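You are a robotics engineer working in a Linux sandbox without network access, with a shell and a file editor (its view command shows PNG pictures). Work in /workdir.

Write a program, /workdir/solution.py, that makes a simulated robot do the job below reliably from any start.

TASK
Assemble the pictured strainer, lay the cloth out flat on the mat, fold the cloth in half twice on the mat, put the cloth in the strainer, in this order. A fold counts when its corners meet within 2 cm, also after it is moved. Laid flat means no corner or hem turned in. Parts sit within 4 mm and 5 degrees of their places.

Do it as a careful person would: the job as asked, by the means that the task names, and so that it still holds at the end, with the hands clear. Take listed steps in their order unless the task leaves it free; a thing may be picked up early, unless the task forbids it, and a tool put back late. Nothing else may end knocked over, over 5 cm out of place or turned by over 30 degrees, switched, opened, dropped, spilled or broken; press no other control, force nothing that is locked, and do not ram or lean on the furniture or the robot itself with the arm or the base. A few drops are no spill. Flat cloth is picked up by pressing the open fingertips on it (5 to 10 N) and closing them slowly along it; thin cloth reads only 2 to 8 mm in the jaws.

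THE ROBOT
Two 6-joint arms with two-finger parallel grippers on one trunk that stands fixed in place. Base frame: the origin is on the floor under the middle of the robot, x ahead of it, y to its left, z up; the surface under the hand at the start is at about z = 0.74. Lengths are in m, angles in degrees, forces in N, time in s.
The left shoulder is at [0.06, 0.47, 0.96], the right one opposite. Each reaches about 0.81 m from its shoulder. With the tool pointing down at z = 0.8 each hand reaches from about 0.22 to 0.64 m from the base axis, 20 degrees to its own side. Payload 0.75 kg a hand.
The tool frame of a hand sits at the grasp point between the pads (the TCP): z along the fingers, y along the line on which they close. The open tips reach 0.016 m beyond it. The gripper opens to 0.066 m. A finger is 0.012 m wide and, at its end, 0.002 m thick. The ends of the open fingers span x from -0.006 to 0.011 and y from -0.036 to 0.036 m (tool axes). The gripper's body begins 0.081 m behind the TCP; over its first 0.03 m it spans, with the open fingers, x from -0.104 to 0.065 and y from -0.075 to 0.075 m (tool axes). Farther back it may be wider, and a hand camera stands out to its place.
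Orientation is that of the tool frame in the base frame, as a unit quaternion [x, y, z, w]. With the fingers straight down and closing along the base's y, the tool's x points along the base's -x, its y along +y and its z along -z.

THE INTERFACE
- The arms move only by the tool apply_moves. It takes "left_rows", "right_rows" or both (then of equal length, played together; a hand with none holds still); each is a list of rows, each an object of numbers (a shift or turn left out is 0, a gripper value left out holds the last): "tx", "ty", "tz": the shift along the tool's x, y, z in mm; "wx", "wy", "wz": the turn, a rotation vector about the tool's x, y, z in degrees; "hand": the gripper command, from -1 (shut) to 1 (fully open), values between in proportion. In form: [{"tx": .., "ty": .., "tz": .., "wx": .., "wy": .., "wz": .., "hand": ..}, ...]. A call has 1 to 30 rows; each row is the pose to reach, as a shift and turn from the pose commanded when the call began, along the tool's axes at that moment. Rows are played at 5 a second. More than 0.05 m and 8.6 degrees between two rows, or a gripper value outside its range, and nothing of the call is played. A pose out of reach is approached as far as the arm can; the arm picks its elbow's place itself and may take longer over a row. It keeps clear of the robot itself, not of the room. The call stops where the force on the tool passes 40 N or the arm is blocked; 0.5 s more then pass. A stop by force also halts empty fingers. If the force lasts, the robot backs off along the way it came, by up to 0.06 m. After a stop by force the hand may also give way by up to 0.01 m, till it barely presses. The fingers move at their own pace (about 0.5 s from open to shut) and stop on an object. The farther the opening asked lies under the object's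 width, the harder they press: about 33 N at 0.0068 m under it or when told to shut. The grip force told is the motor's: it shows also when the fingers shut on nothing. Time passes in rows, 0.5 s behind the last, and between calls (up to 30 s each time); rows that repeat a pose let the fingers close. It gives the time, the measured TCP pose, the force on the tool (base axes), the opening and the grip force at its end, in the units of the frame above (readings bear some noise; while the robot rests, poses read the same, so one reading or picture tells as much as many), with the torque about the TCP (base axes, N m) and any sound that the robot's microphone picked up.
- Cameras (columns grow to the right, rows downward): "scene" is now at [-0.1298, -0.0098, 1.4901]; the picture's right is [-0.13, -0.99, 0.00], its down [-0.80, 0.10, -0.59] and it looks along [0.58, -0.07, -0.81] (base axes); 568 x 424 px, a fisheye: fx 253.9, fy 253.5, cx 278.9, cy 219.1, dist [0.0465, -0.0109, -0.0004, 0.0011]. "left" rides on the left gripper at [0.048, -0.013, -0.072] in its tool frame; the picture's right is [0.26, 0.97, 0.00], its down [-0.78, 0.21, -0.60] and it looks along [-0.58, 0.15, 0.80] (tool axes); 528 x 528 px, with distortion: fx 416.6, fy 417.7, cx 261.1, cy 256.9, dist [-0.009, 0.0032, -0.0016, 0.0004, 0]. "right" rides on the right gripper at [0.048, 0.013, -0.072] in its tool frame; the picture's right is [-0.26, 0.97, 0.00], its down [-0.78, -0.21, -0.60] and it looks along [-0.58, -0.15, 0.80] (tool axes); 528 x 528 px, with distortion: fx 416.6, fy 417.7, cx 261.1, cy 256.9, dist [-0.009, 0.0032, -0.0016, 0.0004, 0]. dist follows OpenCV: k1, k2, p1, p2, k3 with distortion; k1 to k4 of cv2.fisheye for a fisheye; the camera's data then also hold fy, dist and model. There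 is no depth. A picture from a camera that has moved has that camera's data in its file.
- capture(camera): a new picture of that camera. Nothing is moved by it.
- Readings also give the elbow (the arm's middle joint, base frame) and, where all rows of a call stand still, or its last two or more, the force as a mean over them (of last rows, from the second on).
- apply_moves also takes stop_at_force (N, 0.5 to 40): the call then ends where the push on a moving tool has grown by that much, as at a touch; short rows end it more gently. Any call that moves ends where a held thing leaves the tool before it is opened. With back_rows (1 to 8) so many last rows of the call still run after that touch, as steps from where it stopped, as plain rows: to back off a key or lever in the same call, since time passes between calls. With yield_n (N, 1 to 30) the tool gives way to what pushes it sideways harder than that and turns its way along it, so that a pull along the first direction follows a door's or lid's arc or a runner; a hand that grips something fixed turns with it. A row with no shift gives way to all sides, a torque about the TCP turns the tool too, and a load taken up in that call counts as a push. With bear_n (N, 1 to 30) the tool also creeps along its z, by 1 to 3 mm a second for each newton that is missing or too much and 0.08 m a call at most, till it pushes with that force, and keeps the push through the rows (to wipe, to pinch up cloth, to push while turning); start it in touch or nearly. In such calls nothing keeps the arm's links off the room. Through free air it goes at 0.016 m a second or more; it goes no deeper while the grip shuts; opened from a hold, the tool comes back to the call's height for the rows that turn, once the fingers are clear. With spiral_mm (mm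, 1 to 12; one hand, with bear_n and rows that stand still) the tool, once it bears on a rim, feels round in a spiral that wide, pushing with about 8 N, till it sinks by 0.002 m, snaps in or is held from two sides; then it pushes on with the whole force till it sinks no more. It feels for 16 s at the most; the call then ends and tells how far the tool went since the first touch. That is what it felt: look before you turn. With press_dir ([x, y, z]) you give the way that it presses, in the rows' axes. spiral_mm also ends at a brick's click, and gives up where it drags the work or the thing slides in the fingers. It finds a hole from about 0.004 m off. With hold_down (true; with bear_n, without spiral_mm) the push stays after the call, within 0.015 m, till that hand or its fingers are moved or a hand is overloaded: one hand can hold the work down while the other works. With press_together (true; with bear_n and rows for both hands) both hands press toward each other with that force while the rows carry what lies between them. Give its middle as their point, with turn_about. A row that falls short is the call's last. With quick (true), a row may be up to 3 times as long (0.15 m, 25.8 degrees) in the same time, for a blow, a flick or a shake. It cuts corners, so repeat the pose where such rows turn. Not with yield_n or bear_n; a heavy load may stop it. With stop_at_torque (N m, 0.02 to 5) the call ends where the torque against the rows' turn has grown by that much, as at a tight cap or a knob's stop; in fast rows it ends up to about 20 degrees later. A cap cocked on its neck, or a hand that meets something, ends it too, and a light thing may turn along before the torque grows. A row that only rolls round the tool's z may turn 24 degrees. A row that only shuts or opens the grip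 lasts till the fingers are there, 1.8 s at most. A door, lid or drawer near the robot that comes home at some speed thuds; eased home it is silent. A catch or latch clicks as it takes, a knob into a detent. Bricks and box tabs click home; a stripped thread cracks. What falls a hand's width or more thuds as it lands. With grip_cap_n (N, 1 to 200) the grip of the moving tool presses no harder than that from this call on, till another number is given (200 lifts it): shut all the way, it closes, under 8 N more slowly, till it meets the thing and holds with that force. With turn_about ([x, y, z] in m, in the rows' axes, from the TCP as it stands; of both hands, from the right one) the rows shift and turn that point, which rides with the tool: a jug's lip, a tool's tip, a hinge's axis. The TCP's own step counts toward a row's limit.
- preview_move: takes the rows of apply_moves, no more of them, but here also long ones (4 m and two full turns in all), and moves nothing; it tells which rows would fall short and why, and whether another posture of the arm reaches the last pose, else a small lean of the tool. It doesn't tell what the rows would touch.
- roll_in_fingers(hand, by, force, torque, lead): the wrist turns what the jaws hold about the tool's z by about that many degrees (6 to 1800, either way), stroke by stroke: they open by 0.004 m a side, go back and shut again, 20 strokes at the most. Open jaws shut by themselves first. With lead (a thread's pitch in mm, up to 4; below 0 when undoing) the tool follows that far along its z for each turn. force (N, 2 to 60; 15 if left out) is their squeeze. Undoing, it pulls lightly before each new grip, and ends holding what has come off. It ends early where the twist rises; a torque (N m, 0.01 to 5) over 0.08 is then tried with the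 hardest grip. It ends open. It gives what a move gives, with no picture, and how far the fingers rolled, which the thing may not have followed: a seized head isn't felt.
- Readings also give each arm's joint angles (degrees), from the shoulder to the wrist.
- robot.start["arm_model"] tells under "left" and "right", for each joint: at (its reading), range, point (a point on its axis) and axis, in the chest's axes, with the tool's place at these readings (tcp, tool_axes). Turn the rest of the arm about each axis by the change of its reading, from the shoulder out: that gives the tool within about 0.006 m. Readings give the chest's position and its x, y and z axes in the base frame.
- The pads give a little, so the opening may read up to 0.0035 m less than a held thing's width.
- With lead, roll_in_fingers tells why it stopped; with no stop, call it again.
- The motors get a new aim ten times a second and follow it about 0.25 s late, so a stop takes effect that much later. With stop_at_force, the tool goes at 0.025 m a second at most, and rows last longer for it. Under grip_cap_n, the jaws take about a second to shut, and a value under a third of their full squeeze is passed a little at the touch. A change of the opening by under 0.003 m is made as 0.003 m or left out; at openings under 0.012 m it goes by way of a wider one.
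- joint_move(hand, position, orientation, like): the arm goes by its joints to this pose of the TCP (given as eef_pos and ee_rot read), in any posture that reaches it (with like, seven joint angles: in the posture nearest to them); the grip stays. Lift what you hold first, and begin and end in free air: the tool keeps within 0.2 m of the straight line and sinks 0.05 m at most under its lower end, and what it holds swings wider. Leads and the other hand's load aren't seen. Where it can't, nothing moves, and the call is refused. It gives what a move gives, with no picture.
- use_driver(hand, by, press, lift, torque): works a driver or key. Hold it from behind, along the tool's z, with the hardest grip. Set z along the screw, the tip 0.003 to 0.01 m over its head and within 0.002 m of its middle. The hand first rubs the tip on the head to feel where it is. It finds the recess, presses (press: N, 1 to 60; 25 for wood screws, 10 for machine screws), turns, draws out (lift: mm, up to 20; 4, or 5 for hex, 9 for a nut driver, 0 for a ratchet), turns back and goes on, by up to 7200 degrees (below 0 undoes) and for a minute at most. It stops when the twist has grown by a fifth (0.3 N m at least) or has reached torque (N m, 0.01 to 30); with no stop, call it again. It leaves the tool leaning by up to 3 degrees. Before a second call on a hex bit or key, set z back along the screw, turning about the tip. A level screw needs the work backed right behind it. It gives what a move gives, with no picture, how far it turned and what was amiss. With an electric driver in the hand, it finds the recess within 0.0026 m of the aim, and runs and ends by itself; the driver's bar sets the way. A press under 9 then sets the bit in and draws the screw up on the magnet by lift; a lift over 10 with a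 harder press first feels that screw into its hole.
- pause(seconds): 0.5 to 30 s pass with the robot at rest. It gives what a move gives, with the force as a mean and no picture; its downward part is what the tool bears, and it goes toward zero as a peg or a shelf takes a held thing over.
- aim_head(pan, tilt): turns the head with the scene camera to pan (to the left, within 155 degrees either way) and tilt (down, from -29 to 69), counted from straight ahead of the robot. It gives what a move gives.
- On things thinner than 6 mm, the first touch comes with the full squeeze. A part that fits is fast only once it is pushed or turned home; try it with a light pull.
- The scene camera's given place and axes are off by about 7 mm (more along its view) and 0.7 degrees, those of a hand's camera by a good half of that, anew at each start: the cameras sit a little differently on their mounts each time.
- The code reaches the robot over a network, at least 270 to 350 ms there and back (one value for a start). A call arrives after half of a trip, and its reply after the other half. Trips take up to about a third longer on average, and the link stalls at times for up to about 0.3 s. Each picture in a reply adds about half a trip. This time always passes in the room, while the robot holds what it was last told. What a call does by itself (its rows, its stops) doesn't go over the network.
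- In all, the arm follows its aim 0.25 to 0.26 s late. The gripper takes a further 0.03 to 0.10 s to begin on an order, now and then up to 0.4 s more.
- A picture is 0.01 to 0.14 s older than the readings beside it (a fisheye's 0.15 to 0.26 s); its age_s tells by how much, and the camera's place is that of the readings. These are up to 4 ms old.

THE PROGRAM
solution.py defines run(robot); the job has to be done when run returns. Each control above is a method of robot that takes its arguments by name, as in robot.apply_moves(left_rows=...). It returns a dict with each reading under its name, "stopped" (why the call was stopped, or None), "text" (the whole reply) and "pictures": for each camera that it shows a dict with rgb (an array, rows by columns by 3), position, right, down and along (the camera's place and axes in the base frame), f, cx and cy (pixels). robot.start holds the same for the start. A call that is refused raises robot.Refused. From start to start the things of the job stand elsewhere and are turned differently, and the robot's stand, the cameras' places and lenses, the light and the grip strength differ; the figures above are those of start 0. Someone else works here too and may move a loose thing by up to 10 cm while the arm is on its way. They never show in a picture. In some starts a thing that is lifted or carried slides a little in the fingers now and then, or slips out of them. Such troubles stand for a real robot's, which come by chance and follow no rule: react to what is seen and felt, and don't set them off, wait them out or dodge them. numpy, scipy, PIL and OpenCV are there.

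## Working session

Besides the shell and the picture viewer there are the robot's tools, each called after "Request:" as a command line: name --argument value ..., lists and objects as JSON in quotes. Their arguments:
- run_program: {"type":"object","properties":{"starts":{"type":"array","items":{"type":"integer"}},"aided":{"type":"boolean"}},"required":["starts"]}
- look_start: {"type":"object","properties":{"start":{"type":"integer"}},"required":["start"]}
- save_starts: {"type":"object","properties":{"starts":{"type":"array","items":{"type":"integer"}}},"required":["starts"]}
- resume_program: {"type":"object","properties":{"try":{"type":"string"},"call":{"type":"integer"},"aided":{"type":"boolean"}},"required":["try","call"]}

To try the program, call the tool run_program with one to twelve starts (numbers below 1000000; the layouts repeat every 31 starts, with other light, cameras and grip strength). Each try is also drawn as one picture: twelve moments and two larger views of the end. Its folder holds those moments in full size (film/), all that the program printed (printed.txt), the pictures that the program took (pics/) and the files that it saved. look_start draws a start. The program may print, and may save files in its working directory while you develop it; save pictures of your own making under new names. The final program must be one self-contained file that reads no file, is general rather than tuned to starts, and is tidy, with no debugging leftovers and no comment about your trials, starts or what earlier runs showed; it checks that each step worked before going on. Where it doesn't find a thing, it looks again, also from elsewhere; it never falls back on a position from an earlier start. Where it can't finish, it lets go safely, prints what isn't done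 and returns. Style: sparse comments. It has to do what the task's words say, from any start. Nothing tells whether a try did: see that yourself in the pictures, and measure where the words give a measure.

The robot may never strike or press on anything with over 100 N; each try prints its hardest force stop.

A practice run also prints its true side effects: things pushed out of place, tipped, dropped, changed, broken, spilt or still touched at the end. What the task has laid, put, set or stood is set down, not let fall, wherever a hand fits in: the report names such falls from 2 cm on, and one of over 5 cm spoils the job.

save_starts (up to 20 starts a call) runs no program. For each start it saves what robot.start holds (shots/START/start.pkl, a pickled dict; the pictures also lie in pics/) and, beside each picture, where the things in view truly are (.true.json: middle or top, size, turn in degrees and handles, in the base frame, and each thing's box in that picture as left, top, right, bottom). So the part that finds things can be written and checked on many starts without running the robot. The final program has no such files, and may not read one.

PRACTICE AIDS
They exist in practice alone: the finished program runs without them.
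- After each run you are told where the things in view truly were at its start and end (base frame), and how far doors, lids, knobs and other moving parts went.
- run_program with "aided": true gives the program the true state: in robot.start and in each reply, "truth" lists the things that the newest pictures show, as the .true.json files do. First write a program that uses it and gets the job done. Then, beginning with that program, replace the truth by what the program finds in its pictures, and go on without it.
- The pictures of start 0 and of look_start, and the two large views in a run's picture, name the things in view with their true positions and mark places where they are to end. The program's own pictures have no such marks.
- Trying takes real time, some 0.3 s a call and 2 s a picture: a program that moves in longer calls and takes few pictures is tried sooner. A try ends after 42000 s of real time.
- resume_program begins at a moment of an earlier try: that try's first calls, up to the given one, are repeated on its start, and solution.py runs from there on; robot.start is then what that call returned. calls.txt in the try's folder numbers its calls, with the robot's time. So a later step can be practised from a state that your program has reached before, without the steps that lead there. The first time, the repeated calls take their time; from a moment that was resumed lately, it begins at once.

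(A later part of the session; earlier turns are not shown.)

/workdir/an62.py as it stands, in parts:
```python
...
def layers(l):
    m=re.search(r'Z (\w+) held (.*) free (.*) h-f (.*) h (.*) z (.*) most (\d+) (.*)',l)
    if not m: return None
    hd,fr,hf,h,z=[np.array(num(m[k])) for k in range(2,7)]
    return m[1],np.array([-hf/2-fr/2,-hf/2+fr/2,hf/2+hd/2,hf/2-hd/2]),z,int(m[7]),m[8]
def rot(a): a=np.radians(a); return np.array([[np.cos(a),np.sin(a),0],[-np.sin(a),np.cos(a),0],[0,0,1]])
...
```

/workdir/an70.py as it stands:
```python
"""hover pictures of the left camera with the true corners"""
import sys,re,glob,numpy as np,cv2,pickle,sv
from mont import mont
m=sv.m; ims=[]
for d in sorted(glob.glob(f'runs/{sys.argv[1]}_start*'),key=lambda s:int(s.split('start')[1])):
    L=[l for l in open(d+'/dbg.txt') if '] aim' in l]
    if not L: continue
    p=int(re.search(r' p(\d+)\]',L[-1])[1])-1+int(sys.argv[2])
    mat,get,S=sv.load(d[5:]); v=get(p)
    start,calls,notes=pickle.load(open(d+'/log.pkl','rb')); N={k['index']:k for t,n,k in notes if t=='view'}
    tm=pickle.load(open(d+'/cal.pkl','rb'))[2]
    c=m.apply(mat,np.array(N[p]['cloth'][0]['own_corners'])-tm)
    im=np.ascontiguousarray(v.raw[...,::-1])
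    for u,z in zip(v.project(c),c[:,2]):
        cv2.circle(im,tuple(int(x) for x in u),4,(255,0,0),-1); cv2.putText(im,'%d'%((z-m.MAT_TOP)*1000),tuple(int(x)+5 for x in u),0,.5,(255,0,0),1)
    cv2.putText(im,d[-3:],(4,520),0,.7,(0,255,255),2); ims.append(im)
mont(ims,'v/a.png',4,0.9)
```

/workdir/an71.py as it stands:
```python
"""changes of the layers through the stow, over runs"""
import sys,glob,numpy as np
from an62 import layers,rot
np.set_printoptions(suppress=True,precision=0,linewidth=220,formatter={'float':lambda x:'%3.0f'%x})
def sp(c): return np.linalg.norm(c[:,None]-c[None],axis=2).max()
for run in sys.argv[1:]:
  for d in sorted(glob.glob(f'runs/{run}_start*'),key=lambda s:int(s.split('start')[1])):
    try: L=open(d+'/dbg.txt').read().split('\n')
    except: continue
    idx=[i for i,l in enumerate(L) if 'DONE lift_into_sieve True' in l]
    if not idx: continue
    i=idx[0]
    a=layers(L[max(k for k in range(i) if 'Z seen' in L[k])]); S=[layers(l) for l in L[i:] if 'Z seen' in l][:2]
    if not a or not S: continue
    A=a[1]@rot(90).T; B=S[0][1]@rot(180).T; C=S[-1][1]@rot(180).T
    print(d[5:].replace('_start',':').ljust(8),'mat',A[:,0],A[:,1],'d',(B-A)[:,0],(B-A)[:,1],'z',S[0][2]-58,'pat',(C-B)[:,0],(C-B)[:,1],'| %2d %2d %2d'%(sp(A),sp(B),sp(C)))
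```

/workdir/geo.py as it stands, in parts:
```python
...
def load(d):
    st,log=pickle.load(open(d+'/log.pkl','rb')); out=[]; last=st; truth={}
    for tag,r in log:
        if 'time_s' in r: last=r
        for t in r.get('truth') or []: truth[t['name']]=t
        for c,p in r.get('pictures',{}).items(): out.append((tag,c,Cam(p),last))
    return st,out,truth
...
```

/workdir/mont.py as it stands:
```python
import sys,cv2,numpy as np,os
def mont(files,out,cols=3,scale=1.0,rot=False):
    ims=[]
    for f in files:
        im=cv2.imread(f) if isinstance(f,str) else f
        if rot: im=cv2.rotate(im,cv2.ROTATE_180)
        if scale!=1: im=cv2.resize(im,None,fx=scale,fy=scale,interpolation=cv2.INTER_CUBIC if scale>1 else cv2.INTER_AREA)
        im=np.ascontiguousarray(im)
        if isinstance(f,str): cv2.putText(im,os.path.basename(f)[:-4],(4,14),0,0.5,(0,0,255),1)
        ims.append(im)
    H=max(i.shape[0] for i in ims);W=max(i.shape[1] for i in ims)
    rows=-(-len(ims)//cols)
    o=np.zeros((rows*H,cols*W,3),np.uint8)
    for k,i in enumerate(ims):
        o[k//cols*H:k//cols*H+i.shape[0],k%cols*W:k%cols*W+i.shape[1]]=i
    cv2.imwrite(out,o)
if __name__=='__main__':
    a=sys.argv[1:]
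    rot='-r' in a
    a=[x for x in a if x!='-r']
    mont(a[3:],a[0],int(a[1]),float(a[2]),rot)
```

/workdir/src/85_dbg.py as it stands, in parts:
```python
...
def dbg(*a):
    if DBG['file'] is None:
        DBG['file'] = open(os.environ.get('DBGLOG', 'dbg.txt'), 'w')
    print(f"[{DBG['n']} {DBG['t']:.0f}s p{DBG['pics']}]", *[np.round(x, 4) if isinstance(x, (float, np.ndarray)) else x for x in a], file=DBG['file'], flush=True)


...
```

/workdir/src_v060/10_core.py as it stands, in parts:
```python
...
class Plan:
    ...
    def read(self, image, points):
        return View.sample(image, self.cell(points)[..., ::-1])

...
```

```bash
cd /workdir && grep -h "DONE" runs/061_start164/dbg.txt | tail -3; sed -i "s/if 'DONE lift_into_sieve True' in l\]/if 'Z hung' in l]/; s/i=idx\[0\]/i=idx[0]; /" an71.py; python3 an71.py 054 055 056 057 058 059 060 061
```

```text
[478 926s p80] DONE run True [65.5, 65.9]
[514 1006s p83] DONE run True [65.9, 15.8]
[529 1034s p87] DONE run True [65.9, 0.0]
054:7    mat [ -8  -2   5   6] [  1  -0   4  -4] d [  1   1   1  -4] [  5   2  -7   0] z [  1  18  15  19] pat [  0   0   0   0] [  0   0   0   0] | 21 22 22
056:35   mat [  9   4  -5  -8] [-22  10   5   7] d [-32   0  12  20] [  3 -22  10  10] z [  6   4   1   7] pat [  0   0   0   0] [  0   0   0   0] | 33 48 48
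057:7    mat [  6   5 -11  -0] [ -6  -4  -1  10] d [ -2  -2   0   4] [  4   2   2  -8] z [  1   2   3  12] pat [  0   0   0   0] [  0   0   0   0] | 19 16 16
058:62   mat [ -2  -6   4   5] [ -8  -3   9   2] d [ -5  -1   2   4] [  6  -1  -2  -4] z [  1   3   2   3] pat [  0   0   0   0] [  0   0   0   0] | 18 17 17
058:64   mat [  2  -2  -2   1] [ -7  -4   6   5] d [ -4  -1   2   2] [  1   3  -1  -3] z [  5   7   9   9] pat [  0   0   0   0] [  0   0   0   0] | 14 12 12
058:65   mat [ -1  -5   4   2] [  4   5   0  -9] d [ -6   2   2   3] [ 10   2  -4  -6] z [  1   9   2   7] pat [  0   0   0   0] [  0   0   0   0] | 16 31 31
058:67   mat [ -6  -4   3   7] [ -1  -1   2   0] d [ -3   0   2   2] [  6   2  -1  -6] z [  1   2   7  10] pat [  0   0   0   0] [  0   0   0   0] | 14 22 22
058:71   mat [ -3  -8   1  10] [ -6  -3   9   0] d [ -3  -3   4   2] [  7   4  -4  -6] z [  1   3   3  10] pat [  0   0   0   0] [  0   0   0   0] | 19 23 23
059:93   mat [  6   9  -5 -10] [ -2  -5   4   3] d [ -6   0   2   4] [  3   5  -2  -6] z [  4  13  25  23] pat [  0   0   0   0] [  0   0   0   0] | 24 20 20
059:94   mat [  8  -2   4 -10] [ -1   2 -12  12] d [-10  -1   2   8] [  9   1  -2  -8] z [  1  14   1  15] pat [  0   0   0   0] [  0   0   0   0] | 27 23 23
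059:99   mat [  3   5  -5  -3] [  0  -1   2  -2] d [ -9   1   4   4] [  5   1  -3  -2] z [  7  18  24  24] pat [  0   0   0   0] [  0   0   0   0] | 10 19 19
059:100  mat [  5   7  -8  -4] [ -1  -2   6  -3] d [ -2  -0   2  -0] [  1   2  -2  -2] z [  4   6   8   9] pat [  0   0   0   0] [  0   0   0   0] | 17 13 13
059:101  mat [  1   1  -2  -0] [  1  -0   0  -0] d [ -0   1  -0  -1] [  1   1   1  -2] z [  1   3   5  10] pat [  0   0   0   0] [  0   0   0   0] |  9 10 10
059:103  mat [  7   7  -8  -6] [  3   1  -0  -4] d [ -3  -1   2   1] [  4   3  -3  -4] z [  3   4   7  12] pat [  0   0   0   0] [  0   0   0   0] | 17 20 20
059:105  mat [ 10  10 -14  -6] [ -5  -3   5   3] d [-13   2   5   6] [  6   0  -1  -5] z [  2  14  18  20] pat [  0   0   0   0] [  0   0   0   0] | 26 22 22
059:107  mat [  3   1  -2  -2] [ -1  -2   2   1] d [ -4  -0   2   2] [  7   3  -3  -7] z [  3   7   7   9] pat [  0   0   0   0] [  0   0   0   0] |  9 13 13
060:124  mat [  5   8 -10  -3] [ -4  -7  10   2] d [-23   7  10   6] [  0   1  -2   1] z [  1   1   4   9] pat [  0   0  -0  -0] [ -1   1  -0   0] | 24 33 33
060:126  mat [ -2  -2  -2   6] [ -6  -4   7   3] d [-11  -8  10  10] [  6   5  -6  -4] z [  1   3   1  15] pat [ -1  -1   2   0] [  1   2  -5   2] | 14 31 30
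060:127  mat [  2   4 -10   6] [  2   2  -8   4] d [ -1  -1   3  -2] [  3   1   0  -4] z [  3   3   4  17] pat [  0   0  -1   0] [  0  -0  -1   1] | 21 19 18
060:128  mat [ -1   1  -1   0] [ -7  -6  10   4] d [-18 -10  15  13] [  6   4  -5  -6] z [  1   1   9  12] pat [ -2  -2   2   2] [ -2  -1   0   2] | 16 34 36
060:129  mat [  2  -0  -1  -2] [ -3  -4   4   4] d [  0  -0   1  -1] [  2   4  -1  -4] z [  9  17  20  26] pat [ -2   0   1   1] [  1  -0  -0  -0] | 10 17  8
060:130  mat [ 14   8  -5 -17] [ -3  -2  10  -5] d [-13   3   3   7] [ 11   0  -2  -9] z [  1   8  14  13] pat [  3  -2  -1   0] [ -1  -1   0   2] | 32 26 24
060:132  mat [  6   2  -6  -2] [ -3  -6   7   2] d [ -5   0   0   4] [  6   4  -4  -6] z [  1   3   7   4] pat [  0  -1   0   1] [  0   0   0   0] | 16 10 10
061:155  mat [  6 -10  -1   4] [ -0  -8   5   3] d [-10   3   5   2] [  5   0  -2  -3] z [  1  15  16  20] pat [-10   3   4   2] [  0  -1  -1   2] | 17 22 23
061:156  mat [  3  -4   2  -0] [  8   3  -2 -10] d [ -4   0   2   2] [  3   0  -1  -2] z [  1  16   8  10] pat [  0  -0   0   0] [  0   1  -0  -0] | 19 24 24
061:157  mat [ -1   1  -3   3] [  0   1   5  -6] d [ -2  -0   2   0] [  3   1  -2  -2] z [  1   6  11   8] pat [  0  -0   0   0] [ -0   0   0  -0] | 12 14 14
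061:159  mat [  2   4  -6   1] [ -1  -1   4  -2] d [ -2  -2   4  -0] [  2   2  -1  -2] z [  5   7  10   9] pat [  0   0  -0   0] [ -0  -0   0   1] | 11  8  7
061:160  mat [  5   0  -0  -4] [  2   0   0  -3] d [ -4   2   2   1] [  3   1  -2  -2] z [  1   6   9  13] pat [ -1   0   0   0] [  0   0   0   0] | 14 16 13
061:164  mat [ -1  -6   6   2] [  4   3  -3  -4] d [-11  -2   5   8] [  8   3  -3  -7] z [  6   4   7  14] pat [ -2   0   0   0] [  0  -0  -0   0] | 15 32 34
061:166  mat [  2   1  -6   4] [ -0   2   2  -3] d [ -4   0   6  -2] [  4   0  -3  -2] z [  1   4   5  14] pat [ -0  -0   0   1] [  0   0   0   0] | 13 16 15
```

```bash
cd /workdir && for r in 057_start7 058_start62 059_start93 060_start124 061_start155; do echo == $r; f=$(ls runs/$r/*.py 2>/dev/null | head -1); [ -n "$f" ] && grep -n -E "path = landing\(self.sieve|points \+= \[path|^INSET|taken = |rig, inset|scoop_route\(sight|down = self.roll" $f; done; for v in 056 058 059 060; do echo == v$v; grep -h -E "path = landing\(self.sieve|points \+= \[path|^INSET|taken = |rig, inset|scoop_route\(sight|down = self.roll" src_v$v/78_fold.py; done; grep -n -A22 "^HAND" src/*.py | head -60
```

```text
== 057_start7
2312:INSET, BITE = 0.03, 0.018
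2611:        taken = sideways(right, apply(up[-1], [inset - BITE, 0, TIP + 0.015]), 90, 55, 0, 0)
2613:        path = landing(self.sieve[:3, 3] + held + UP * (MESH_HEIGHT + 0.018), unit(held), 0.157, 0.015)
2615:        points += [path[-1] + (0, y, z) for y, z in ((0.002, 0.004), (-0.022, 0.016), (-0.028, 0.04), (-0.028, 0.11))]
2617:        down = self.rolling_route(right, taken, points, 90 - 90 * s, 55 - 15 * s, -15 * s)
== 058_start62
2312:INSET, BITE = 0.03, 0.018
2564:        clamp, skew, push = self.scoop_route(sight.quad(), INSET, 0.22)
2617:        taken = sideways(right, apply(up[-1], [inset - BITE, 0, TIP + 0.015]), 90, 55, 0, 0)
2619:        path = landing(self.sieve[:3, 3] + held + UP * (MESH_HEIGHT + 0.018), unit(held), 0.157, 0.015)
2621:        points += [path[-1] + (0, y, z) for y, z in ((0.002, 0.004), (-0.022, 0.016), (-0.028, 0.04), (-0.028, 0.11))]
2623:        down = self.rolling_route(right, taken, points, 90 - 90 * s, 55 - 15 * s, -15 * s)
2652:        rig, inset = self.rig, 0.04
2653:        clamp, skew, push = self.scoop_route(sight.quad(), inset)
== 059_start93
2319:INSET, BITE = 0.03, 0.018
2630:        taken = sideways(right, apply(up[-1], [inset - BITE, 0, TIP + 0.015]), 90, 55, 0, 0)
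2632:        path = landing(self.sieve[:3, 3] + held + UP * (MESH_HEIGHT + 0.018), unit(held), 0.157, 0.015)
2634:        points += [path[-1] + (0, y, z) for y, z in ((0.002, 0.004), (-0.022, 0.016), (-0.028, 0.04), (-0.028, 0.11))]
2636:        down = self.rolling_route(right, taken, points, 90 - 90 * s, 55 - 15 * s, -15 * s)
2665:        rig, inset = self.rig, 0.04
2666:        clamp, skew, push = self.scoop_route(sight.quad(), inset)
== 060_start124
2309:INSET, BITE = 0.03, 0.018
2633:        taken = sideways(right, apply(up[-1], [inset - BITE, 0, TIP + 0.015]), 90, 55, 0, 0)
2635:        path = landing(self.sieve[:3, 3] + held * 1.05 + UP * (MESH_HEIGHT + 0.018), unit(held), 0.157, 0.02, 0.03)
2637:        points += [path[-1] + (0, y, z) for y, z in ((0.002, 0.004), (-0.022, 0.016), (-0.028, 0.04), (-0.028, 0.11))]
2639:        down = self.rolling_route(right, taken, points, 90 - 90 * s, 55 - 15 * s, -15 * s)
2668:        rig, inset = self.rig, 0.04
2669:        clamp, skew, push = self.scoop_route(sight.quad(), inset)
== 061_start155
2309:INSET, BITE = 0.03, 0.024
2652:        taken = sideways(right, apply(up[-1], [inset - BITE, 0, TIP + 0.015]), 90, 55, 0, 0)
2654:        path = landing(self.sieve[:3, 3] + held * 1.05 + UP * (MESH_HEIGHT + 0.018), unit(held), 0.157, 0.02, 0.03)
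2656:        points += [path[-1] + (0, y, z) for y, z in ((0.002, 0.004), (-0.022, 0.016), (-0.028, 0.04), (-0.028, 0.11))]
2658:        down = self.rolling_route(right, taken, points, 90 - 90 * s, 55 - 15 * s, -15 * s)
2684:        rig, inset = self.rig, 0.046
2685:        clamp, skew, push = self.scoop_route(sight.quad(), inset, 0.016)
== v056
        path = landing(self.sieve[:3, 3] + held + UP * (MESH_HEIGHT + 0.018), unit(held), 0.157, 0.015)
        points += [path[-1] + (0, y, z) for y, z in ((0.002, 0.004), (-0.022, 0.016), (-0.028, 0.04), (-0.028, 0.11))]
== v058
INSET, BITE = 0.03, 0.018
        clamp, skew, push = self.scoop_route(sight.quad(), INSET, 0.22)
        taken = sideways(right, apply(up[-1], [inset - BITE, 0, TIP + 0.015]), 90, 55, 0, 0)
        path = landing(self.sieve[:3, 3] + held + UP * (MESH_HEIGHT + 0.018), unit(held), 0.157, 0.015)
        points += [path[-1] + (0, y, z) for y, z in ((0.002, 0.004), (-0.022, 0.016), (-0.028, 0.04), (-0.028, 0.11))]
        down = self.rolling_route(right, taken, points, 90 - 90 * s, 55 - 15 * s, -15 * s)
        rig, inset = self.rig, 0.04
        clamp, skew, push = self.scoop_route(sight.quad(), inset)
== v059
INSET, BITE = 0.03, 0.018
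        taken = sideways(right, apply(up[-1], [inset - BITE, 0, TIP + 0.015]), 90, 55, 0, 0)
        path = landing(self.sieve[:3, 3] + held + UP * (MESH_HEIGHT + 0.018), unit(held), 0.157, 0.015)
        points += [path[-1] + (0, y, z) for y, z in ((0.002, 0.004), (-0.022, 0.016), (-0.028, 0.04), (-0.028, 0.11))]
        down = self.rolling_route(right, taken, points, 90 - 90 * s, 55 - 15 * s, -15 * s)
        rig, inset = self.rig, 0.04
        clamp, skew, push = self.scoop_route(sight.quad(), inset)
== v060
INSET, BITE = 0.03, 0.018
        taken = sideways(right, apply(up[-1], [inset - BITE, 0, TIP + 0.015]), 90, 55, 0, 0)
        path = landing(self.sieve[:3, 3] + held * 1.05 + UP * (MESH_HEIGHT + 0.018), unit(held), 0.157, 0.02, 0.03)
        points += [path[-1] + (0, y, z) for y, z in ((0.002, 0.004), (-0.022, 0.016), (-0.028, 0.04), (-0.028, 0.11))]
        down = self.rolling_route(right, taken, points, 90 - 90 * s, 55 - 15 * s, -15 * s)
        rig, inset = self.rig, 0.04
        clamp, skew, push = self.scoop_route(sight.quad(), inset)
src/20_arm.py:16:HAND = Shape([[(-8, -22, -30), (8, 22, 0)], [(-18, -46, -81), (18, 46, -30)], [(-35, -76, -102), (35, 76, -76)],
src/20_arm.py-17-              [(-122, -25, -150), (0, 25, -100)], [(30, -27, -100), (65, 27, -66)], [(-35, -35, -230), (35, 35, -100)]],
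src/20_arm.py-18-             None, spacing=15)
src/20_arm.py:19:HAND_CORNERS = np.array([corner for box in HAND.boxes for corner in itertools.product(*box.T)])
src/20_arm.py-20-
src/20_arm.py-21-
src/20_arm.py-22-def tips(T):
src/20_arm.py-23-    return apply(T, [0, 0, TIP])
src/20_arm.py-24-
src/20_arm.py-25-
src/20_arm.py-26-def hand_gap(A, B):
src/20_arm.py-27-    return min(HAND.distance(A, apply(B, HAND.points)), HAND.distance(B, apply(A, HAND.points)))
src/20_arm.py-28-
src/20_arm.py-29-
src/20_arm.py-30-def arm_gap(joints):
src/20_arm.py-31-    """The least distance between the two arms' hands and forearms at these joint angles."""
src/20_arm.py-32-    hands = [arm.tool(q) for arm, q in joints.items()]
src/20_arm.py-33-    forearms = [np.linspace(*arm.chain(q)[1][[2, 4]], 20) for arm, q in joints.items()]
src/20_arm.py-34-    return min(hand_gap(*hands), *(HAND.distance(T, line) - FOREARM_RADIUS for T, line in zip(hands, forearms[::-1])))
src/20_arm.py-35-
src/20_arm.py-36-
src/20_arm.py-37-class Arm:
src/20_arm.py-38-    """Kinematics, calibration and command state of one arm. Joint angles are as the motors read them."""
src/20_arm.py-39-
src/20_arm.py-40-    def __init__(self, name, start):
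src/20_arm.py-41-        model = start['arm_model'][name]
```

```bash
cd /workdir && python3 an62.py 060 | grep -E "start|clamped|laid|opened|seen" | cut -c1-130 | sed -n '1,40p'; sed -n 1,150p src/20_arm.py | grep -n -E "def |^[A-Z_]+ =" 
```

```text
060_start124
   seen     along [  5.   8. -10.  -3.] out [-4. -7. 10.  2.] z [1. 2. 1. 8.] 24 [65.7, 66.1]
   clamped  along [-10.  12.  -3.  -0.] out [ -2. -10.   8.   4.] z [11. 26. 22. 26.] 28 [4.6, 66.1]
   laid     along [-22.  15.   0.   7.] out [ 0.  4.  2. -5.] z [61. 68. 90. 92.] 42 [66.1, 3.8]
   opened   along [-19.  14.  -0.   5.] out [-2. -2.  4.  0.] z [59. 70. 86. 87.] 36 [66.1, 16.0]
   seen     along [-18.  15.  -1.   3.] out [-4. -7.  8.  4.] z [59. 59. 62. 67.] 33 [66.1, 66.1]
   seen     along [-18.  16.  -1.   3.] out [-5. -6.  7.  4.] z [59. 59. 61. 65.] 33 [66.1, 65.7]
060_start126
   seen     along [-2. -2. -2.  6.] out [-6. -4.  7.  3.] z [1. 3. 7. 9.] 13 [65.9, 65.5]
   clamped  along [-6. -6.  2.  8.] out [-3. -2.  2.  3.] z [11. 12.  1. 34.] 33 [3.8, 65.5]
   laid     along [-11.  -9.   5.  15.] out [ 0. -2.  8. -7.] z [82. 82. 78. 93.] 29 [65.5, 3.8]
   opened   along [-12.  -8.   3.  17.] out [-2. -3.  7. -3.] z [76. 77. 66. 85.] 30 [65.5, 15.8]
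   seen     along [-13. -10.   8.  16.] out [ 0.  0.  1. -1.] z [59. 61. 59. 73.] 31 [65.5, 65.5]
   seen     along [-14. -11.   9.  16.] out [ 2.  2. -4.  1.] z [59. 60. 59. 61.] 30 [65.5, 65.7]
060_start127
   seen     along [  2.   4. -10.   6.] out [ 2.  2. -8.  4.] z [ 3.  5.  4. 10.] 21 [66.0, 65.6]
   clamped  along [  2.   6. -10.   2.] out [ 1.  2. -8.  6.] z [12. 15. 14. 26.] 21 [3.8, 65.6]
   laid     along [-3.  3. -7.  8.] out [ 5.  5. -6. -4.] z [87. 85. 79. 94.] 21 [65.9, 3.8]
   opened   along [-1.  2. -7.  6.] out [ 6.  6. -6. -5.] z [86. 87. 80. 96.] 20 [65.9, 16.4]
   seen     along [ 1.  3. -8.  4.] out [ 4.  4. -8.  0.] z [61. 61. 62. 75.] 19 [65.9, 66.0]
   seen     along [ 1.  3. -9.  4.] out [ 5.  3. -9.  1.] z [60. 61. 62. 71.] 18 [65.9, 66.0]
060_start128
   seen     along [-1.  1. -1.  0.] out [-7. -6. 10.  4.] z [2. 4. 2. 6.] 15 [65.7, 65.7]
   clamped  along [-3.  1.  5. -2.] out [-7. -7.  9.  5.] z [18. 23. 20. 29.] 18 [3.8, 65.7]
   laid     along [-12.  -8.  10.  11.] out [ 5.  3. -0. -7.] z [65. 69. 91. 90.] 36 [65.7, 3.0]
   opened   along [-17.  -8.  12.  14.] out [ 0. -1.  5. -5.] z [59. 60. 72. 78.] 35 [65.7, 16.3]
   seen     along [-18. -10.  14.  14.] out [-1. -2.  5. -2.] z [59. 59. 67. 70.] 34 [65.7, 65.7]
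   seen     along [-20. -12.  16.  16.] out [-2. -2.  5. -1.] z [59. 59. 59. 61.] 36 [65.7, 65.7]
060_start129
   seen     along [ 2. -0. -1. -2.] out [-3. -4.  4.  4.] z [ 5.  7.  8. 11.] 9 [65.9, 65.9]
   clamped  along [ 2. -0. -0. -1.] out [-3. -4.  4.  4.] z [19. 21. 22. 24.] 8 [4.0, 65.9]
   laid     along [-3.  1.  2. -0.] out [ 8. -0.  1. -8.] z [80. 88. 93. 96.] 23 [65.9, 4.0]
   opened   along [-2. -0.  2.  1.] out [ 6. -1.  1. -6.] z [78. 86. 91. 95.] 20 [65.9, 15.8]
   seen     along [ 2. -0.  0. -2.] out [-1. -1.  2. -1.] z [67. 75. 78. 84.] 17 [65.9, 65.5]
   seen     along [ 0. -0.  1. -1.] out [ 0. -1.  2. -1.] z [63. 65. 67. 72.] 9 [65.9, 65.9]
060_start130
   seen     along [ 14.   8.  -5. -17.] out [-3. -2. 10. -5.] z [ 1. 10.  1.  9.] 32 [65.5, 65.5]
   clamped  along [ 11.   8.  -5. -14.] out [-2. -2. 11. -6.] z [20. 20. 19. 10.] 27 [4.2, 65.5]
   laid     along [  3.  11.  -3. -11.] out [10. -2.  2. -9.] z [76. 78. 91. 74.] 24 [65.9, 4.0]
   opened   along [  3.  10.  -1. -12.] out [ 10.  -4.   6. -11.] z [73. 80. 88. 76.] 25 [65.9, 15.8]
4:JOINTS = [0, 1, 3, 4, 5, 6]
5:FULL_OPEN = 0.066
6:TIP = 0.016
8:STIFFNESS = np.array([43.0, 265.0, 227.0, 10.4, 37.0, 10.4])
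9:SAG = np.radians([0.0, 0.19, 0.22, 1.6, 0.6, 0.0])
10:BAND = np.radians([0.22, 0.58, 0.35, 0.08, 0.05, 0.2])
12:ERROR_SPREAD = np.r_[[0.005] * 3, [0.01] * 3, [0.015] * 3, [0.05] * 3, [0.003] * 3, [0.005] * 3]
13:SAFE_HEIGHT = 0.87
14:TRUNK = [(0.171, 0.6, 0.85), (0.15, 0.19, 0.97)]
15:FOREARM_RADIUS = 0.03
16:HAND = Shape([[(-8, -22, -30), (8, 22, 0)], [(-18, -46, -81), (18, 46, -30)], [(-35, -76, -102), (35, 76, -76)],
19:HAND_CORNERS = np.array([corner for box in HAND.boxes for corner in itertools.product(*box.T)])
22:def tips(T):
26:def hand_gap(A, B):
30:def arm_gap(joints):
40:    def __init__(self, name, start):
62:    def set_errors(self, errors):
67:    def chain(self, q):
76:    def jacobian(self, q):
80:    def solve(self, target, q):
91:    def tool(self, q=None):
95:    def reach(self, T, near=None, margin=3.0):
121:    def command(self, q, force):
131:    def read(self, reply):
138:    def bearing(self, p):
141:    def drawn_in(self, T, distance):
144:    def leaned_out(self, R, p, degrees):
147:    def viewpoint(self, target, R, distance, pixel_row=-0.2):
```

```bash
cd /workdir && cat > an72.py <<'E'
"""layer offsets in cloth axes: on the mat, in the left clamp, in the right clamp, in the sieve"""
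import sys,glob,numpy as np,pickle,re
from an62 import layers,rot
np.set_printoptions(suppress=True,precision=0,linewidth=220,formatter={'float':lambda x:'%3.0f'%x})
D=[]
for run in sys.argv[1:]:
  for d in sorted(glob.glob(f'runs/{run}_start*'),key=lambda s:int(s.split('start')[1])):
    try: L=open(d+'/dbg.txt').read().split('\n'); notes=pickle.load(open(d+'/log.pkl','rb'))[2]
    except: continue
    idx=[i for i,l in enumerate(L) if 'Z hung' in l]
    if not idx: continue
    i=idx[0]
    def tool(arm,l):
        n=int(l[1:].split()[0]); return [k['T'] for t,c,k in notes if t=='play' and c<=n and k['arm']==arm][-1]
    back=lambda s:L[max(k for k in range(i) if s in L[k])]
    a=layers(back('Z seen')); S=[layers(l) for l in L[i:] if 'Z seen' in l][:1]
    if not a or not S: continue
    A=a[1]@rot(90).T; B=S[0][1]@rot(180).T
    l=back('Z offered'); TL=tool('left',l); F=np.array([-TL[:3,2],TL[:3,0],TL[:3,1]]); O=layers(l)[1]@F.T
    l=back('Z clamped'); C=layers(l)[1]@F.T; TR=tool('right',l)
    l=[x for x in L[i:] if 'Z laid' in x][0]; T2=tool('right',l); E=layers(l)[1]@T2[:3,:3]@TR[:3,:3].T@F.T
    D.append([O-A,C-A,E-A,B-A])
    print(d[5:].replace('_start',':').ljust(8),*[x for n,X in zip(('off','clamp','laid','end'),D[-1]) for x in (n,X[:,0],X[:,1])])
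np.set_printoptions(formatter={'float':lambda x:'%4.1f'%x})
D=np.array(D)
for k,n in enumerate(('off','clamp','laid','end')): print(n,'median',np.median(D[:,k,:,0],0),np.median(D[:,k,:,1],0),'sd',D[:,k,:,0].std(0),D[:,k,:,1].std(0))
E
python3 an72.py 057 058 059 060 061
```

```text
057:7    off [ -4  -0   4   1] [  3   0   0  -3] clamp [ -3   0   2   1] [  3  -0   1  -3] laid [ -7  -2   3   6] [  2   2   1  -4] end [ -2  -2   0   4] [  4   2   2  -8]
058:62   off [ -2  -0   0   2] [  2  -1  -2   0] clamp [ -3  -1   1   2] [  3  -1  -3   1] laid [ -4  -2   3   4] [  4  -0  -3  -0] end [ -5  -1   2   4] [  6  -1  -2  -4]
058:64   off [ -4  -2   3   2] [  3   1  -2  -1] clamp [ -4  -1   3   2] [  3   2  -3  -2] laid [ -7  -1   4   4] [  1   1  -3   0] end [ -4  -1   2   2] [  1   3  -1  -3]
058:65   off [ -3   0   1   2] [  0   1  -1  -1] clamp [ -5   0   2   3] [  1   1  -2  -1] laid [ -6  -1   2   4] [  2   2  -2  -1] end [ -6   2   2   3] [ 10   2  -4  -6]
058:67   off [ -3  -1   2   3] [ -4   2   0   1] clamp [ -3  -0   1   3] [ -0   1  -1  -0] laid [ -4  -1   1   4] [  0   2   1  -4] end [ -3   0   2   2] [  6   2  -1  -6]
058:71   off [ -3  -1   3   1] [  2   2  -3  -1] clamp [ -3  -1   3   1] [  1   2  -3  -0] laid [ -4  -1   3   2] [  2   2  -2  -2] end [ -3  -3   4   2] [  7   4  -4  -6]
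059:93   off [ -4  -1   0   5] [  2   2   0  -4] clamp [ -3  -1   1   3] [  2   2   0  -4] laid [ -8  -2   3   7] [ -3   5   1  -3] end [ -6   0   2   4] [  3   5  -2  -6]
059:94   off [ -8  -2   1   9] [  1   3  -2  -2] clamp [ -8  -3   0  10] [  2   3  -2  -3] laid [-10  -2   0  11] [  3   4  -3  -4] end [-10  -1   2   8] [  9   1  -2  -8]
059:99   off [ -4  -0   1   2] [  1   1  -0  -1] clamp [ -4  -1   2   3] [  1   0   0  -1] laid [ -6  -2   3   5] [ -3   3  -0   1] end [ -9   1   4   4] [  5   1  -3  -2]
059:100  off [ -3   0   0   2] [  1  -1   0  -0] clamp [ -2   0   1   1] [  2  -0  -1  -1] laid [ -3  -2   2   4] [  0   2  -1  -1] end [ -2  -0   2  -0] [  1   2  -2  -2]
059:101  off [ -2  -0   1   2] [  1   1   1  -3] clamp [ -2   1  -0   1] [  1   1   0  -3] laid [ -3   1   0   2] [  0   2   1  -3] end [ -0   1  -0  -1] [  1   1   1  -2]
059:103  off [ -3  -1   1   3] [  0   1   0  -1] clamp [ -4  -0   1   3] [  1  -0  -0  -1] laid [ -4  -2   1   5] [  1   1   0  -2] end [ -3  -1   2   1] [  4   3  -3  -4]
059:105  off [ -3   0   1   2] [  4  -1  -2  -0] clamp [ -3  -0   1   2] [  3  -2  -1  -0] laid [-15   1   6   9] [  0   0  -0  -0] end [-13   2   5   6] [  6   0  -1  -5]
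059:107  off [ -4   0   2   2] [  2   1  -1  -2] clamp [ -4   0   2   2] [  1   1  -0  -2] laid [ -5   0   2   3] [  2   1  -0  -3] end [ -4  -0   2   2] [  7   3  -3  -7]
060:124  off [-18   5   7   6] [  4  -1  -3   0] clamp [-18   6   7   5] [  3  -2  -3   1] laid [-30   5  13  12] [ -5  -0   1   4] end [-23   7  10   6] [  0   1  -2   1]
060:126  off [ -6  -4  -1  10] [  5   4  -6  -2] clamp [ -6  -5   2   9] [  4   3  -3  -3] laid [ -9  -7   5  11] [  6   4  -8  -2] end [-11  -8  10  10] [  6   5  -6  -4]
060:127  off [ -2  -1   1   2] [ -1  -2   2   1] clamp [ -3  -2   2   3] [  1  -0   0  -1] laid [ -4  -1   2   4] [  2  -1   1  -2] end [ -1  -1   3  -2] [  3   1   0  -4]
060:129  off [ -2  -0   1   2] [  1   1  -0  -2] clamp [ -2  -0   1   2] [  1   2  -0  -2] laid [ -8   1   4   3] [  1   2  -0  -3] end [  0  -0   1  -1] [  2   4  -1  -4]
060:130  off [ -4   1   2   1] [  3   1  -1  -3] clamp [ -4   1   1   1] [  3   1   0  -4] laid [-13   3   5   5] [  6  -2   0  -3] end [-13   3   3   7] [ 11   0  -2  -9]
060:132  off [ -3  -1   1   2] [  0   2  -2  -0] clamp [ -3   0   0   3] [  2   1  -3  -1] laid [ -7   0   3   4] [  2   2  -3  -1] end [ -5   0   0   4] [  6   4  -4  -6]
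061:155  off [ -2  -1   2   1] [ -1   2  -1  -0] clamp [ -3  -1   2   2] [ -1   1  -1   1] laid [ -4  -1   2   2] [ -2   2   0   0] end [-10   3   5   2] [  5   0  -2  -3]
061:156  off [ -8  -0   4   4] [ -7   3   2   3] clamp [ -5  -1   3   3] [ -2   2  -0   1] laid [ -6  -0   3   3] [ -0   3  -1  -2] end [ -4   0   2   2] [  3   0  -1  -2]
061:157  off [ -3   0  -0   3] [  0   1   0  -1] clamp [ -4  -0   2   3] [  2   1  -1  -1] laid [ -6  -1   3   4] [  2   1  -1  -2] end [ -2  -0   2   0] [  3   1  -2  -2]
061:159  off [ -4  -2   3   2] [  1  -0   0  -1] clamp [ -3  -1   3   2] [  0   1   0  -2] laid [ -4  -3   3   3] [  0   2   0  -2] end [ -2  -2   4  -0] [  2   2  -1  -2]
061:160  off [ -5  -0   2   3] [  0   1  -0  -1] clamp [ -5  -0   2   3] [  1   0  -0  -1] laid [ -4   1   1   2] [  2   1  -1  -1] end [ -4   2   2   1] [  3   1  -2  -2]
061:164  off [ -3  -1   1   3] [  0   3  -0  -2] clamp [ -3   1   0   2] [  1   1  -0  -2] laid [ -4   0   1   3] [  1   1   1  -2] end [-11  -2   5   8] [  8   3  -3  -7]
061:166  off [ -5  -1   5   1] [  1   1  -1  -1] clamp [ -5  -0   5   0] [  2   1  -2  -1] laid [ -7  -1   6   2] [  3   0  -1  -2] end [ -4   0   6  -2] [  4   0  -3  -2]
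off median [-3.5 -0.5  1.1  2.4] [ 0.9  1.1 -0.5 -1.2] sd [ 3.1  1.5  1.7  2.2] [ 2.3  1.4  1.7  1.5]
clamp median [-3.4 -0.4  1.7  2.5] [ 1.4  0.9 -0.7 -1.2] sd [ 2.9  1.6  1.5  2.2] [ 1.4  1.2  1.3  1.4]
laid median [-5.7 -1.0  2.6  4.1] [ 1.1  1.5 -0.2 -2.0] sd [ 5.3  2.1  2.5  2.8] [ 2.4  1.5  1.9  1.7]
end median [-4.0 -0.0  2.5  2.0] [ 4.5  1.5 -2.0 -4.5] sd [ 5.1  2.5  2.4  3.1] [ 2.8  1.6  1.8  2.5]
```

```bash
cd /workdir && sed -n 1,45p src/40_parts.py; sed -n 1,45p src/15_shapes.py; cat dry3.py | head -80; cat dd.sh; ls dry*.py
```

```text
# ---------------------------------------------------------------- the parts of the strainer

def mirrored(*boxes):
    """The boxes and their mirror images in y."""
    return list(boxes) + [[(a[0], -b[1], a[2]), (b[0], -a[1], b[2])] for a, b in boxes]


def frame(outer, inner, low, high):
    return mirrored([(-outer, inner, low), (outer, outer, high)]) + [
        [(inner, -outer, low), (outer, outer, high)], [(-outer, -outer, low), (-inner, outer, high)]]


def off_notches(p):
    return (np.abs(p[:, :2]).min(1) < 100) & ((np.abs(p[:, 0]) > 100) | (np.abs(wrap(p[:, 0], 75)) > 13))


def lit_blue(view):
    return blueness(view) + view.light


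def lit_wood(view):
    return 0.5 * woodiness(view) + view.light


# Each part's origin is in the middle of its underside. Rails and notches run along y.
DISH = Shape(frame(120, 113, 0, 50), blueness)
DISH_RIM = Shape([[(-120, -120, 47.5), (120, 120, 48)], [(-118, -118, 48), (118, 118, 50)]], lit_blue, off_notches)
RAIL = Shape([[(-8, -136, 8), (8, 136, 24)]] + mirrored([(-8, 122, 0), (8, 136, 8)], [(-8, 110, 24), (8, 136, 34)]), woodiness)
SIEVE = Shape(frame(108, 101, 0, 36), woodiness, lambda p: (np.abs(p[:, :2]).max(1) > 107) & ((p[:, 2] > 1) | off_notches(p)))
SIEVE_RIM = Shape(frame(108, 101, 35.5, 36), lit_wood, lambda p: (p[:, 2] > 35.9) & (np.abs(p[:, :2]).max(1) < 102))
RAIL_SEATS = [pose([x, 0, 0.034]) for x in (-0.075, 0, 0.075)]
SIEVE_SEAT = pose([0, 0, 0.051])
MESH_HEIGHT = 0.011
BAR = np.array([0, 0, 0.016])
LEANING = np.r_[0.01, 0.01, 0.002, np.radians([1, 8, 3])]
ASKEW = np.r_[0.01, 0.01, 0.01, np.radians([8, 8, 4])]


def dish_in(views, centre, half_x, half_y):
    plan = Plan(at(centre, TABLE + 0.04), half_x, half_y, 0.004)
    image = cv2.morphologyEx(hull(plan, views, blueness), cv2.MORPH_CLOSE, disc(5))
    bands = [(1, 0, 116, 0, 116), (-0.4, 128, 148, 0, 116), (-0.4, 0, 116, 128, 148)]
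    return best_pose(plan, *search(plan, image, bands, range(-42, 45, 3)))

# ---------------------------------------------------------------- fitting shapes to pictures

class Shape:
    """A rigid thing made of boxes (low corner, high corner; mm), with points along their edges."""

    def __init__(self, boxes, feature, keep=None, spacing=6):
        self.boxes = np.array(boxes, float) / 1000
        self.feature = feature
        points, tangents = [], []
        for box in self.boxes:
            for axis, ends in itertools.product(range(3), itertools.product((0, 1), repeat=2)):
                length = box[1, axis] - box[0, axis]
                count = int(length * 1000 / (spacing if length > 0.04 else 3))
                edge = np.tile(box[np.insert(ends, axis, 0), range(3)], (count, 1))
                edge[:, axis] += (np.arange(count) + 0.5) * length / max(count, 1)
                points.append(edge)
                tangents.append(np.tile(np.eye(3)[axis], (count, 1)))
        points, tangents = np.concatenate(points), np.concatenate(tangents)
        kept = np.ones(len(points), bool) if keep is None else keep(points * 1000)
        self.points, self.tangents = points[kept], tangents[kept]

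    def depth(self, T, eye, targets):
        """How far along the rays from the eye to the targets the thing is met (1 is at the target)."""
        origin = apply(inverse(T), eye)
        rays = apply(inverse(T), targets) - origin
        t = (self.boxes - origin)[None] / np.where(np.abs(rays) < 1e-9, 1e-9, rays)[:, None, None]
        enter, leave = t.min(2).max(2), t.max(2).min(2)
        return np.where((enter < leave) & (leave > 0), enter, np.inf).min(1)

    def outline(self, view, T, others=()):
        """The edge points on the visible silhouette: their indices, pixels and outward pixel normals."""
        P = apply(T, self.points)
        side = unit(np.cross(self.tangents @ T[:3, :3].T, P - view.eye)) * 0.0005
        a, b = (np.isfinite(self.depth(T, view.eye, P + s * side)) for s in (1, -1))
        on = a != b
        P, side, tangents = P[on], (side * np.where(a, -1, 1)[:, None])[on], self.tangents[on] @ T[:3, :3].T
        beyond = P + side * norm(P - view.eye)[:, None] / view.f[0] * 5000
        free = ~np.isfinite(self.depth(T, view.eye, beyond))
        for shape, S in others:
            free &= shape.depth(S, view.eye, beyond) > (99 if shape.feature is self.feature else 1)
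            free &= shape.depth(S, view.eye, P - side) > 1
        pixels = view.project(P)
        normals = unit(view.project(P + 0.001 * tangents) - pixels)[:, ::-1] * [1, -1]
        normals *= np.sign(((view.project(P + side) - pixels) * normals).sum(1))[:, None]
"""dry3.py [steps]: plans every cloth step kinematically on made-up outlines, for each place of the mat"""
import sys,os,pickle,time,numpy as np,cv2,replay,traceback
os.environ.setdefault('DBGLOG','/tmp/dbg.txt')
m=replay.module(); rows=[0]; worst={}
def play(rig,paths,widths=None,forces=None,**o):
    for i in range(len(next(iter(paths.values())))):
        for arm,p in paths.items():
            worst['jump']=max(worst.get('jump',0),np.abs(p[i]-arm.goal).max()); arm.goal=arm.q=arm.aim=p[i]; arm.width=0.0035
        g=m.arm_gap({a:a.q for a in rig.arms}); worst['gap']=min(worst.get('gap',1),g)
        if g<0.003: worst[traceback.extract_stack()[-3].name+str(traceback.extract_stack()[-3].lineno)]=g
    rows[0]+=len(p); return True
def sync(rig,arm,q): arm.goal=arm.q=arm.aim=q; arm.lost=False
def stretch(w,width):
    w.through(w.line(m.at([0.45,w.place[1]+.015],1.01),TAUT[0])); return TAUT[0]
TAUT=[0.33]; m.Laundry.stretch=stretch; m.DBG['draw']=None
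m.Rig.play=play; m.Rig.sync=sync; m.Rig.rest=lambda *a:None; m.Rig.settle=lambda *a:True; m.Rig.look=lambda rig,arm=None: True; m.last_force=lambda a:0
Real=m.Sight
def made(poly):
    s=Real.__new__(Real); poly=np.array(poly,float); s.plan=plan=m.Plan(m.at(poly.mean(0),m.MAT_TOP+0.001),0.3,0.3,0.001)
    mask=np.zeros(plan.shape,np.uint8); cv2.fillPoly(mask,[np.int32(np.round(plan.cell(poly)[:,::-1]))],1); s.mask=mask>0
    s.outline=plan.place(cv2.findContours(mask,0,1)[0][0][:,0,::-1]); s.points=plan.points[s.mask]; s.maps=[]
    s.area=s.mask.sum()*1e-6/m.SIDE**2; s.found=s.whole=True; s.middle=s.points.mean(0); s.shading=lambda p:0.02; s.unlike_corner=lambda *a:0.5; s.seen=s.seen_by_all=np.ones(plan.shape,np.uint8); return s
def setup(my):
    st=pickle.load(open('state/6.pkl','rb'))[1]; rig=m.Rig.__new__(m.Rig); rig.stopped=None; rig.holding=[]; rig.robot=type('R',(),dict(Refused=KeyError))
    rig.left,rig.right=rig.arms=m.Arm.__new__(m.Arm),m.Arm.__new__(m.Arm)
    for arm,name in zip(rig.arms,('left','right')):
        arm.lens=(np.array([417.,417.]),np.array([261.,257.])); arm.__dict__.update(st['arms'][name])
    d=np.array([0,my-st['mat'][1,3],0]); return m.Laundry(rig,m.shifted(st['mat'],d),m.shifted(st['sieve'],d))
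def rect(c,hx,hy,a=0): return [(c+m.spin(a)@[x,y,0])[:2] for x,y in ((-hx,hy),(-hx,-hy),(hx,-hy),(hx,hy))]
python3 build.py src/90_main.py && (timeout 570 python3 dry8.py -0.05 0 "$@" > /tmp/d1.txt 2>&1 & DBGLOG=/tmp/dbg2.txt timeout 570 python3 dry8.py 0.05 0.1 "$@" > /tmp/d2.txt 2>&1; wait; cat /tmp/d1.txt /tmp/d2.txt | cut -c1-170)
dry.py
dry10.py
dry11.py
dry12.py
dry2.py
dry3.py
dry4.py
dry5.py
dry6.py
dry7.py
dry8.py
dry9.py
```

```bash
cd /workdir && ls runs/061_start164; python3 - <<'E'
import cv2,glob
from mont import mont
ims=[cv2.imread(f) for r in ('061_start164',) for f in sorted(glob.glob(f'runs/{r}/film/*'))[-2:]]
print([i.shape for i in ims])
mont(ims,'v/a.png',2,1.0)
E
```

```text
cal.pkl
calls.txt
dbg.txt
film
film.png
log.pkl
pics
printed.txt
solution.py
state.pkl
[(400, 640, 3), (400, 640, 3)]
```

View /workdir/v/a.png

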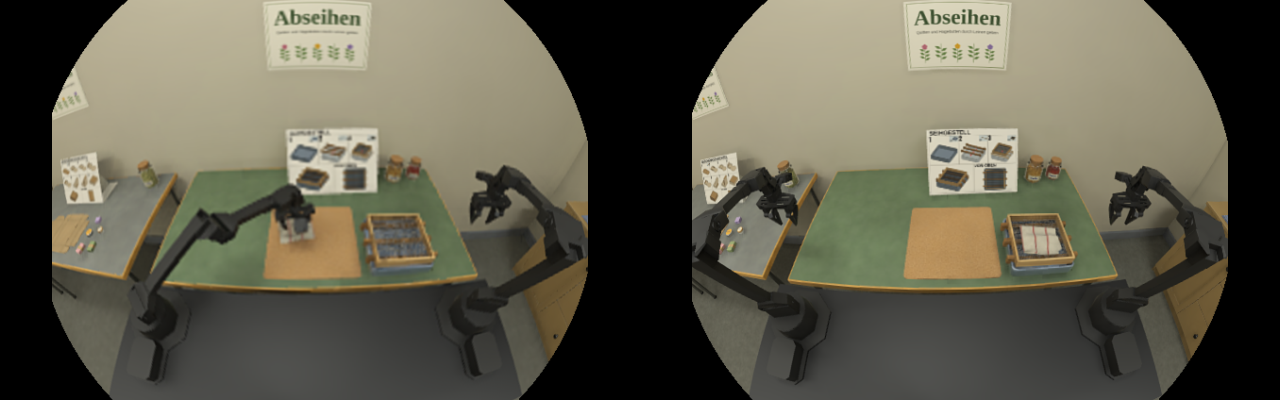

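```bash
cd /workdir && python3 an65.py 061 | cut -c1-190; grep -h -E "\] hem [0-9.]+ width" runs/061_start*/dbg.txt; python3 an70.py 061 1
```

```text
061_start155 -14.9017
  both   L [ 1. -0. 13.] goal [ 0.  0. 13.] R [ -3. -99.   2.] goal [ -4. -99.   0.] d 100 goal 100 h [-22.  16.] f [239.  11.] [2.7, 3.0]
  over   L [217.  -9.  18.] goal [217.  -8.  16.] R [212. -97.  12.] goal [212. -97.  14.] d 89 goal 90 h [238.   8.] f [245.   6.] [2.7, 3.0]
  rel   h [249.  12.] f [246.   6.] h-f [3. 6.]
061_start156 -37.151
  both   L [ 0.  0. 14.] goal [ 0.  0. 13.] R [ -1. -93.   9.] goal [ -2. -95.   4.] d 94 goal 95 h [-22.  13.] f [243.  12.] [2.6, 6.6]
  over   L [224. -11.  18.] goal [222. -10.  16.] R [220. -93.  15.] goal [220. -95.  14.] d 82 goal 85 h [240.   7.] f [251.  11.] [2.6, 1.4]
  rel   h [252.  -1.] f [253.  15.] h-f [ -1. -16.]
061_start157 -26.6842
  both   L [ 2. -1. 12.] goal [ 0.  0. 13.] R [ -2. -97.   5.] goal [  1. -98.   2.] d 96 goal 98 h [-17.  13.] f [245.   4.] [2.6, 2.2]
  over   L [226. -19.  16.] goal [226. -18.  16.] R [ 226. -106.   13.] goal [ 227. -106.   14.] d 86 goal 88 h [239.  -3.] f [251.   2.] [2.6, 2.2]
  rel   h [254.   1.] f [252.   5.] h-f [ 2. -4.]
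061_start159 -25.5632
  both   L [ 0. -1. 12.] goal [ 0.  0. 13.] R [ -4. -97.   6.] goal [ -7. -97.   2.] d 97 goal 98 h [-25.  14.] f [240.  10.] [2.3, 4.2]
  over   L [209. -20.  17.] goal [209. -15.  16.] R [ 204. -103.   14.] goal [ 202. -102.   14.] d 83 goal 87 h [232.  -2.] f [247.   6.] [2.3, 4.2]
  rel   h [240.  10.] f [247.   9.] h-f [-6.  1.]
061_start160 -12.4326
  both   L [ 0. -1. 13.] goal [ 0.  0. 13.] R [  -8. -100.    3.] goal [  -7. -101.    0.] d 100 goal 102 h [-29.  15.] f [240.  12.] [2.5, 2.5]
  over   L [204. -10.  14.] goal [206.  -7.  16.] R [199. -98.  12.] goal [199. -98.  14.] d 89 goal 91 h [231.   7.] f [243.  14.] [2.5, 2.5]
  rel   h [237.  13.] f [242.  18.] h-f [-5. -4.]
061_start164 -20.5784
  both   L [ 0. -2. 14.] goal [ 0.  0. 13.] R [  -1. -102.    1.] goal [  -3. -104.    0.] d 102 goal 104 h [-22.  10.] f [243.  13.] [2.9, 6.1]
  over   L [218.  -8.  17.] goal [218.  -6.  16.] R [214. -99.  13.] goal [215. -99.  14.] d 92 goal 94 h [240.   0.] f [248.  13.] [2.9, 6.1]
  rel   h [252.   5.] f [249.  13.] h-f [ 2. -9.]
061_start166 -28.4343
  both   L [ 0. -0. 14.] goal [ 0.  0. 13.] R [-10. -97.   5.] goal [ -7. -97.   2.] d 97 goal 98 h [-26.  15.] f [242.  16.] [2.7, 8.8]
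  over   L [208. -12.  16.] goal [208. -11.  16.] R [201. -99.  12.] goal [201. -98.  14.] d 87 goal 88 h [225.   5.] f [250.  12.] [2.7, 8.5]
  rel   h [242.  12.] f [250.  14.] h-f [-8. -2.]
[488 981s p85] hem 0.029 width 0.1154
[496 1004s p84] hem 0.0275 width 0.1106
[375 731s p69] hem 0.0245 width 0.1135
[406 744s p76] hem 0.032 width 0.1129
[434 836s p76] hem 0.0325 width 0.1168
[425 826s p73] hem 0.028 width 0.1195
[370 698s p70] hem 0.0315 width 0.1134
```

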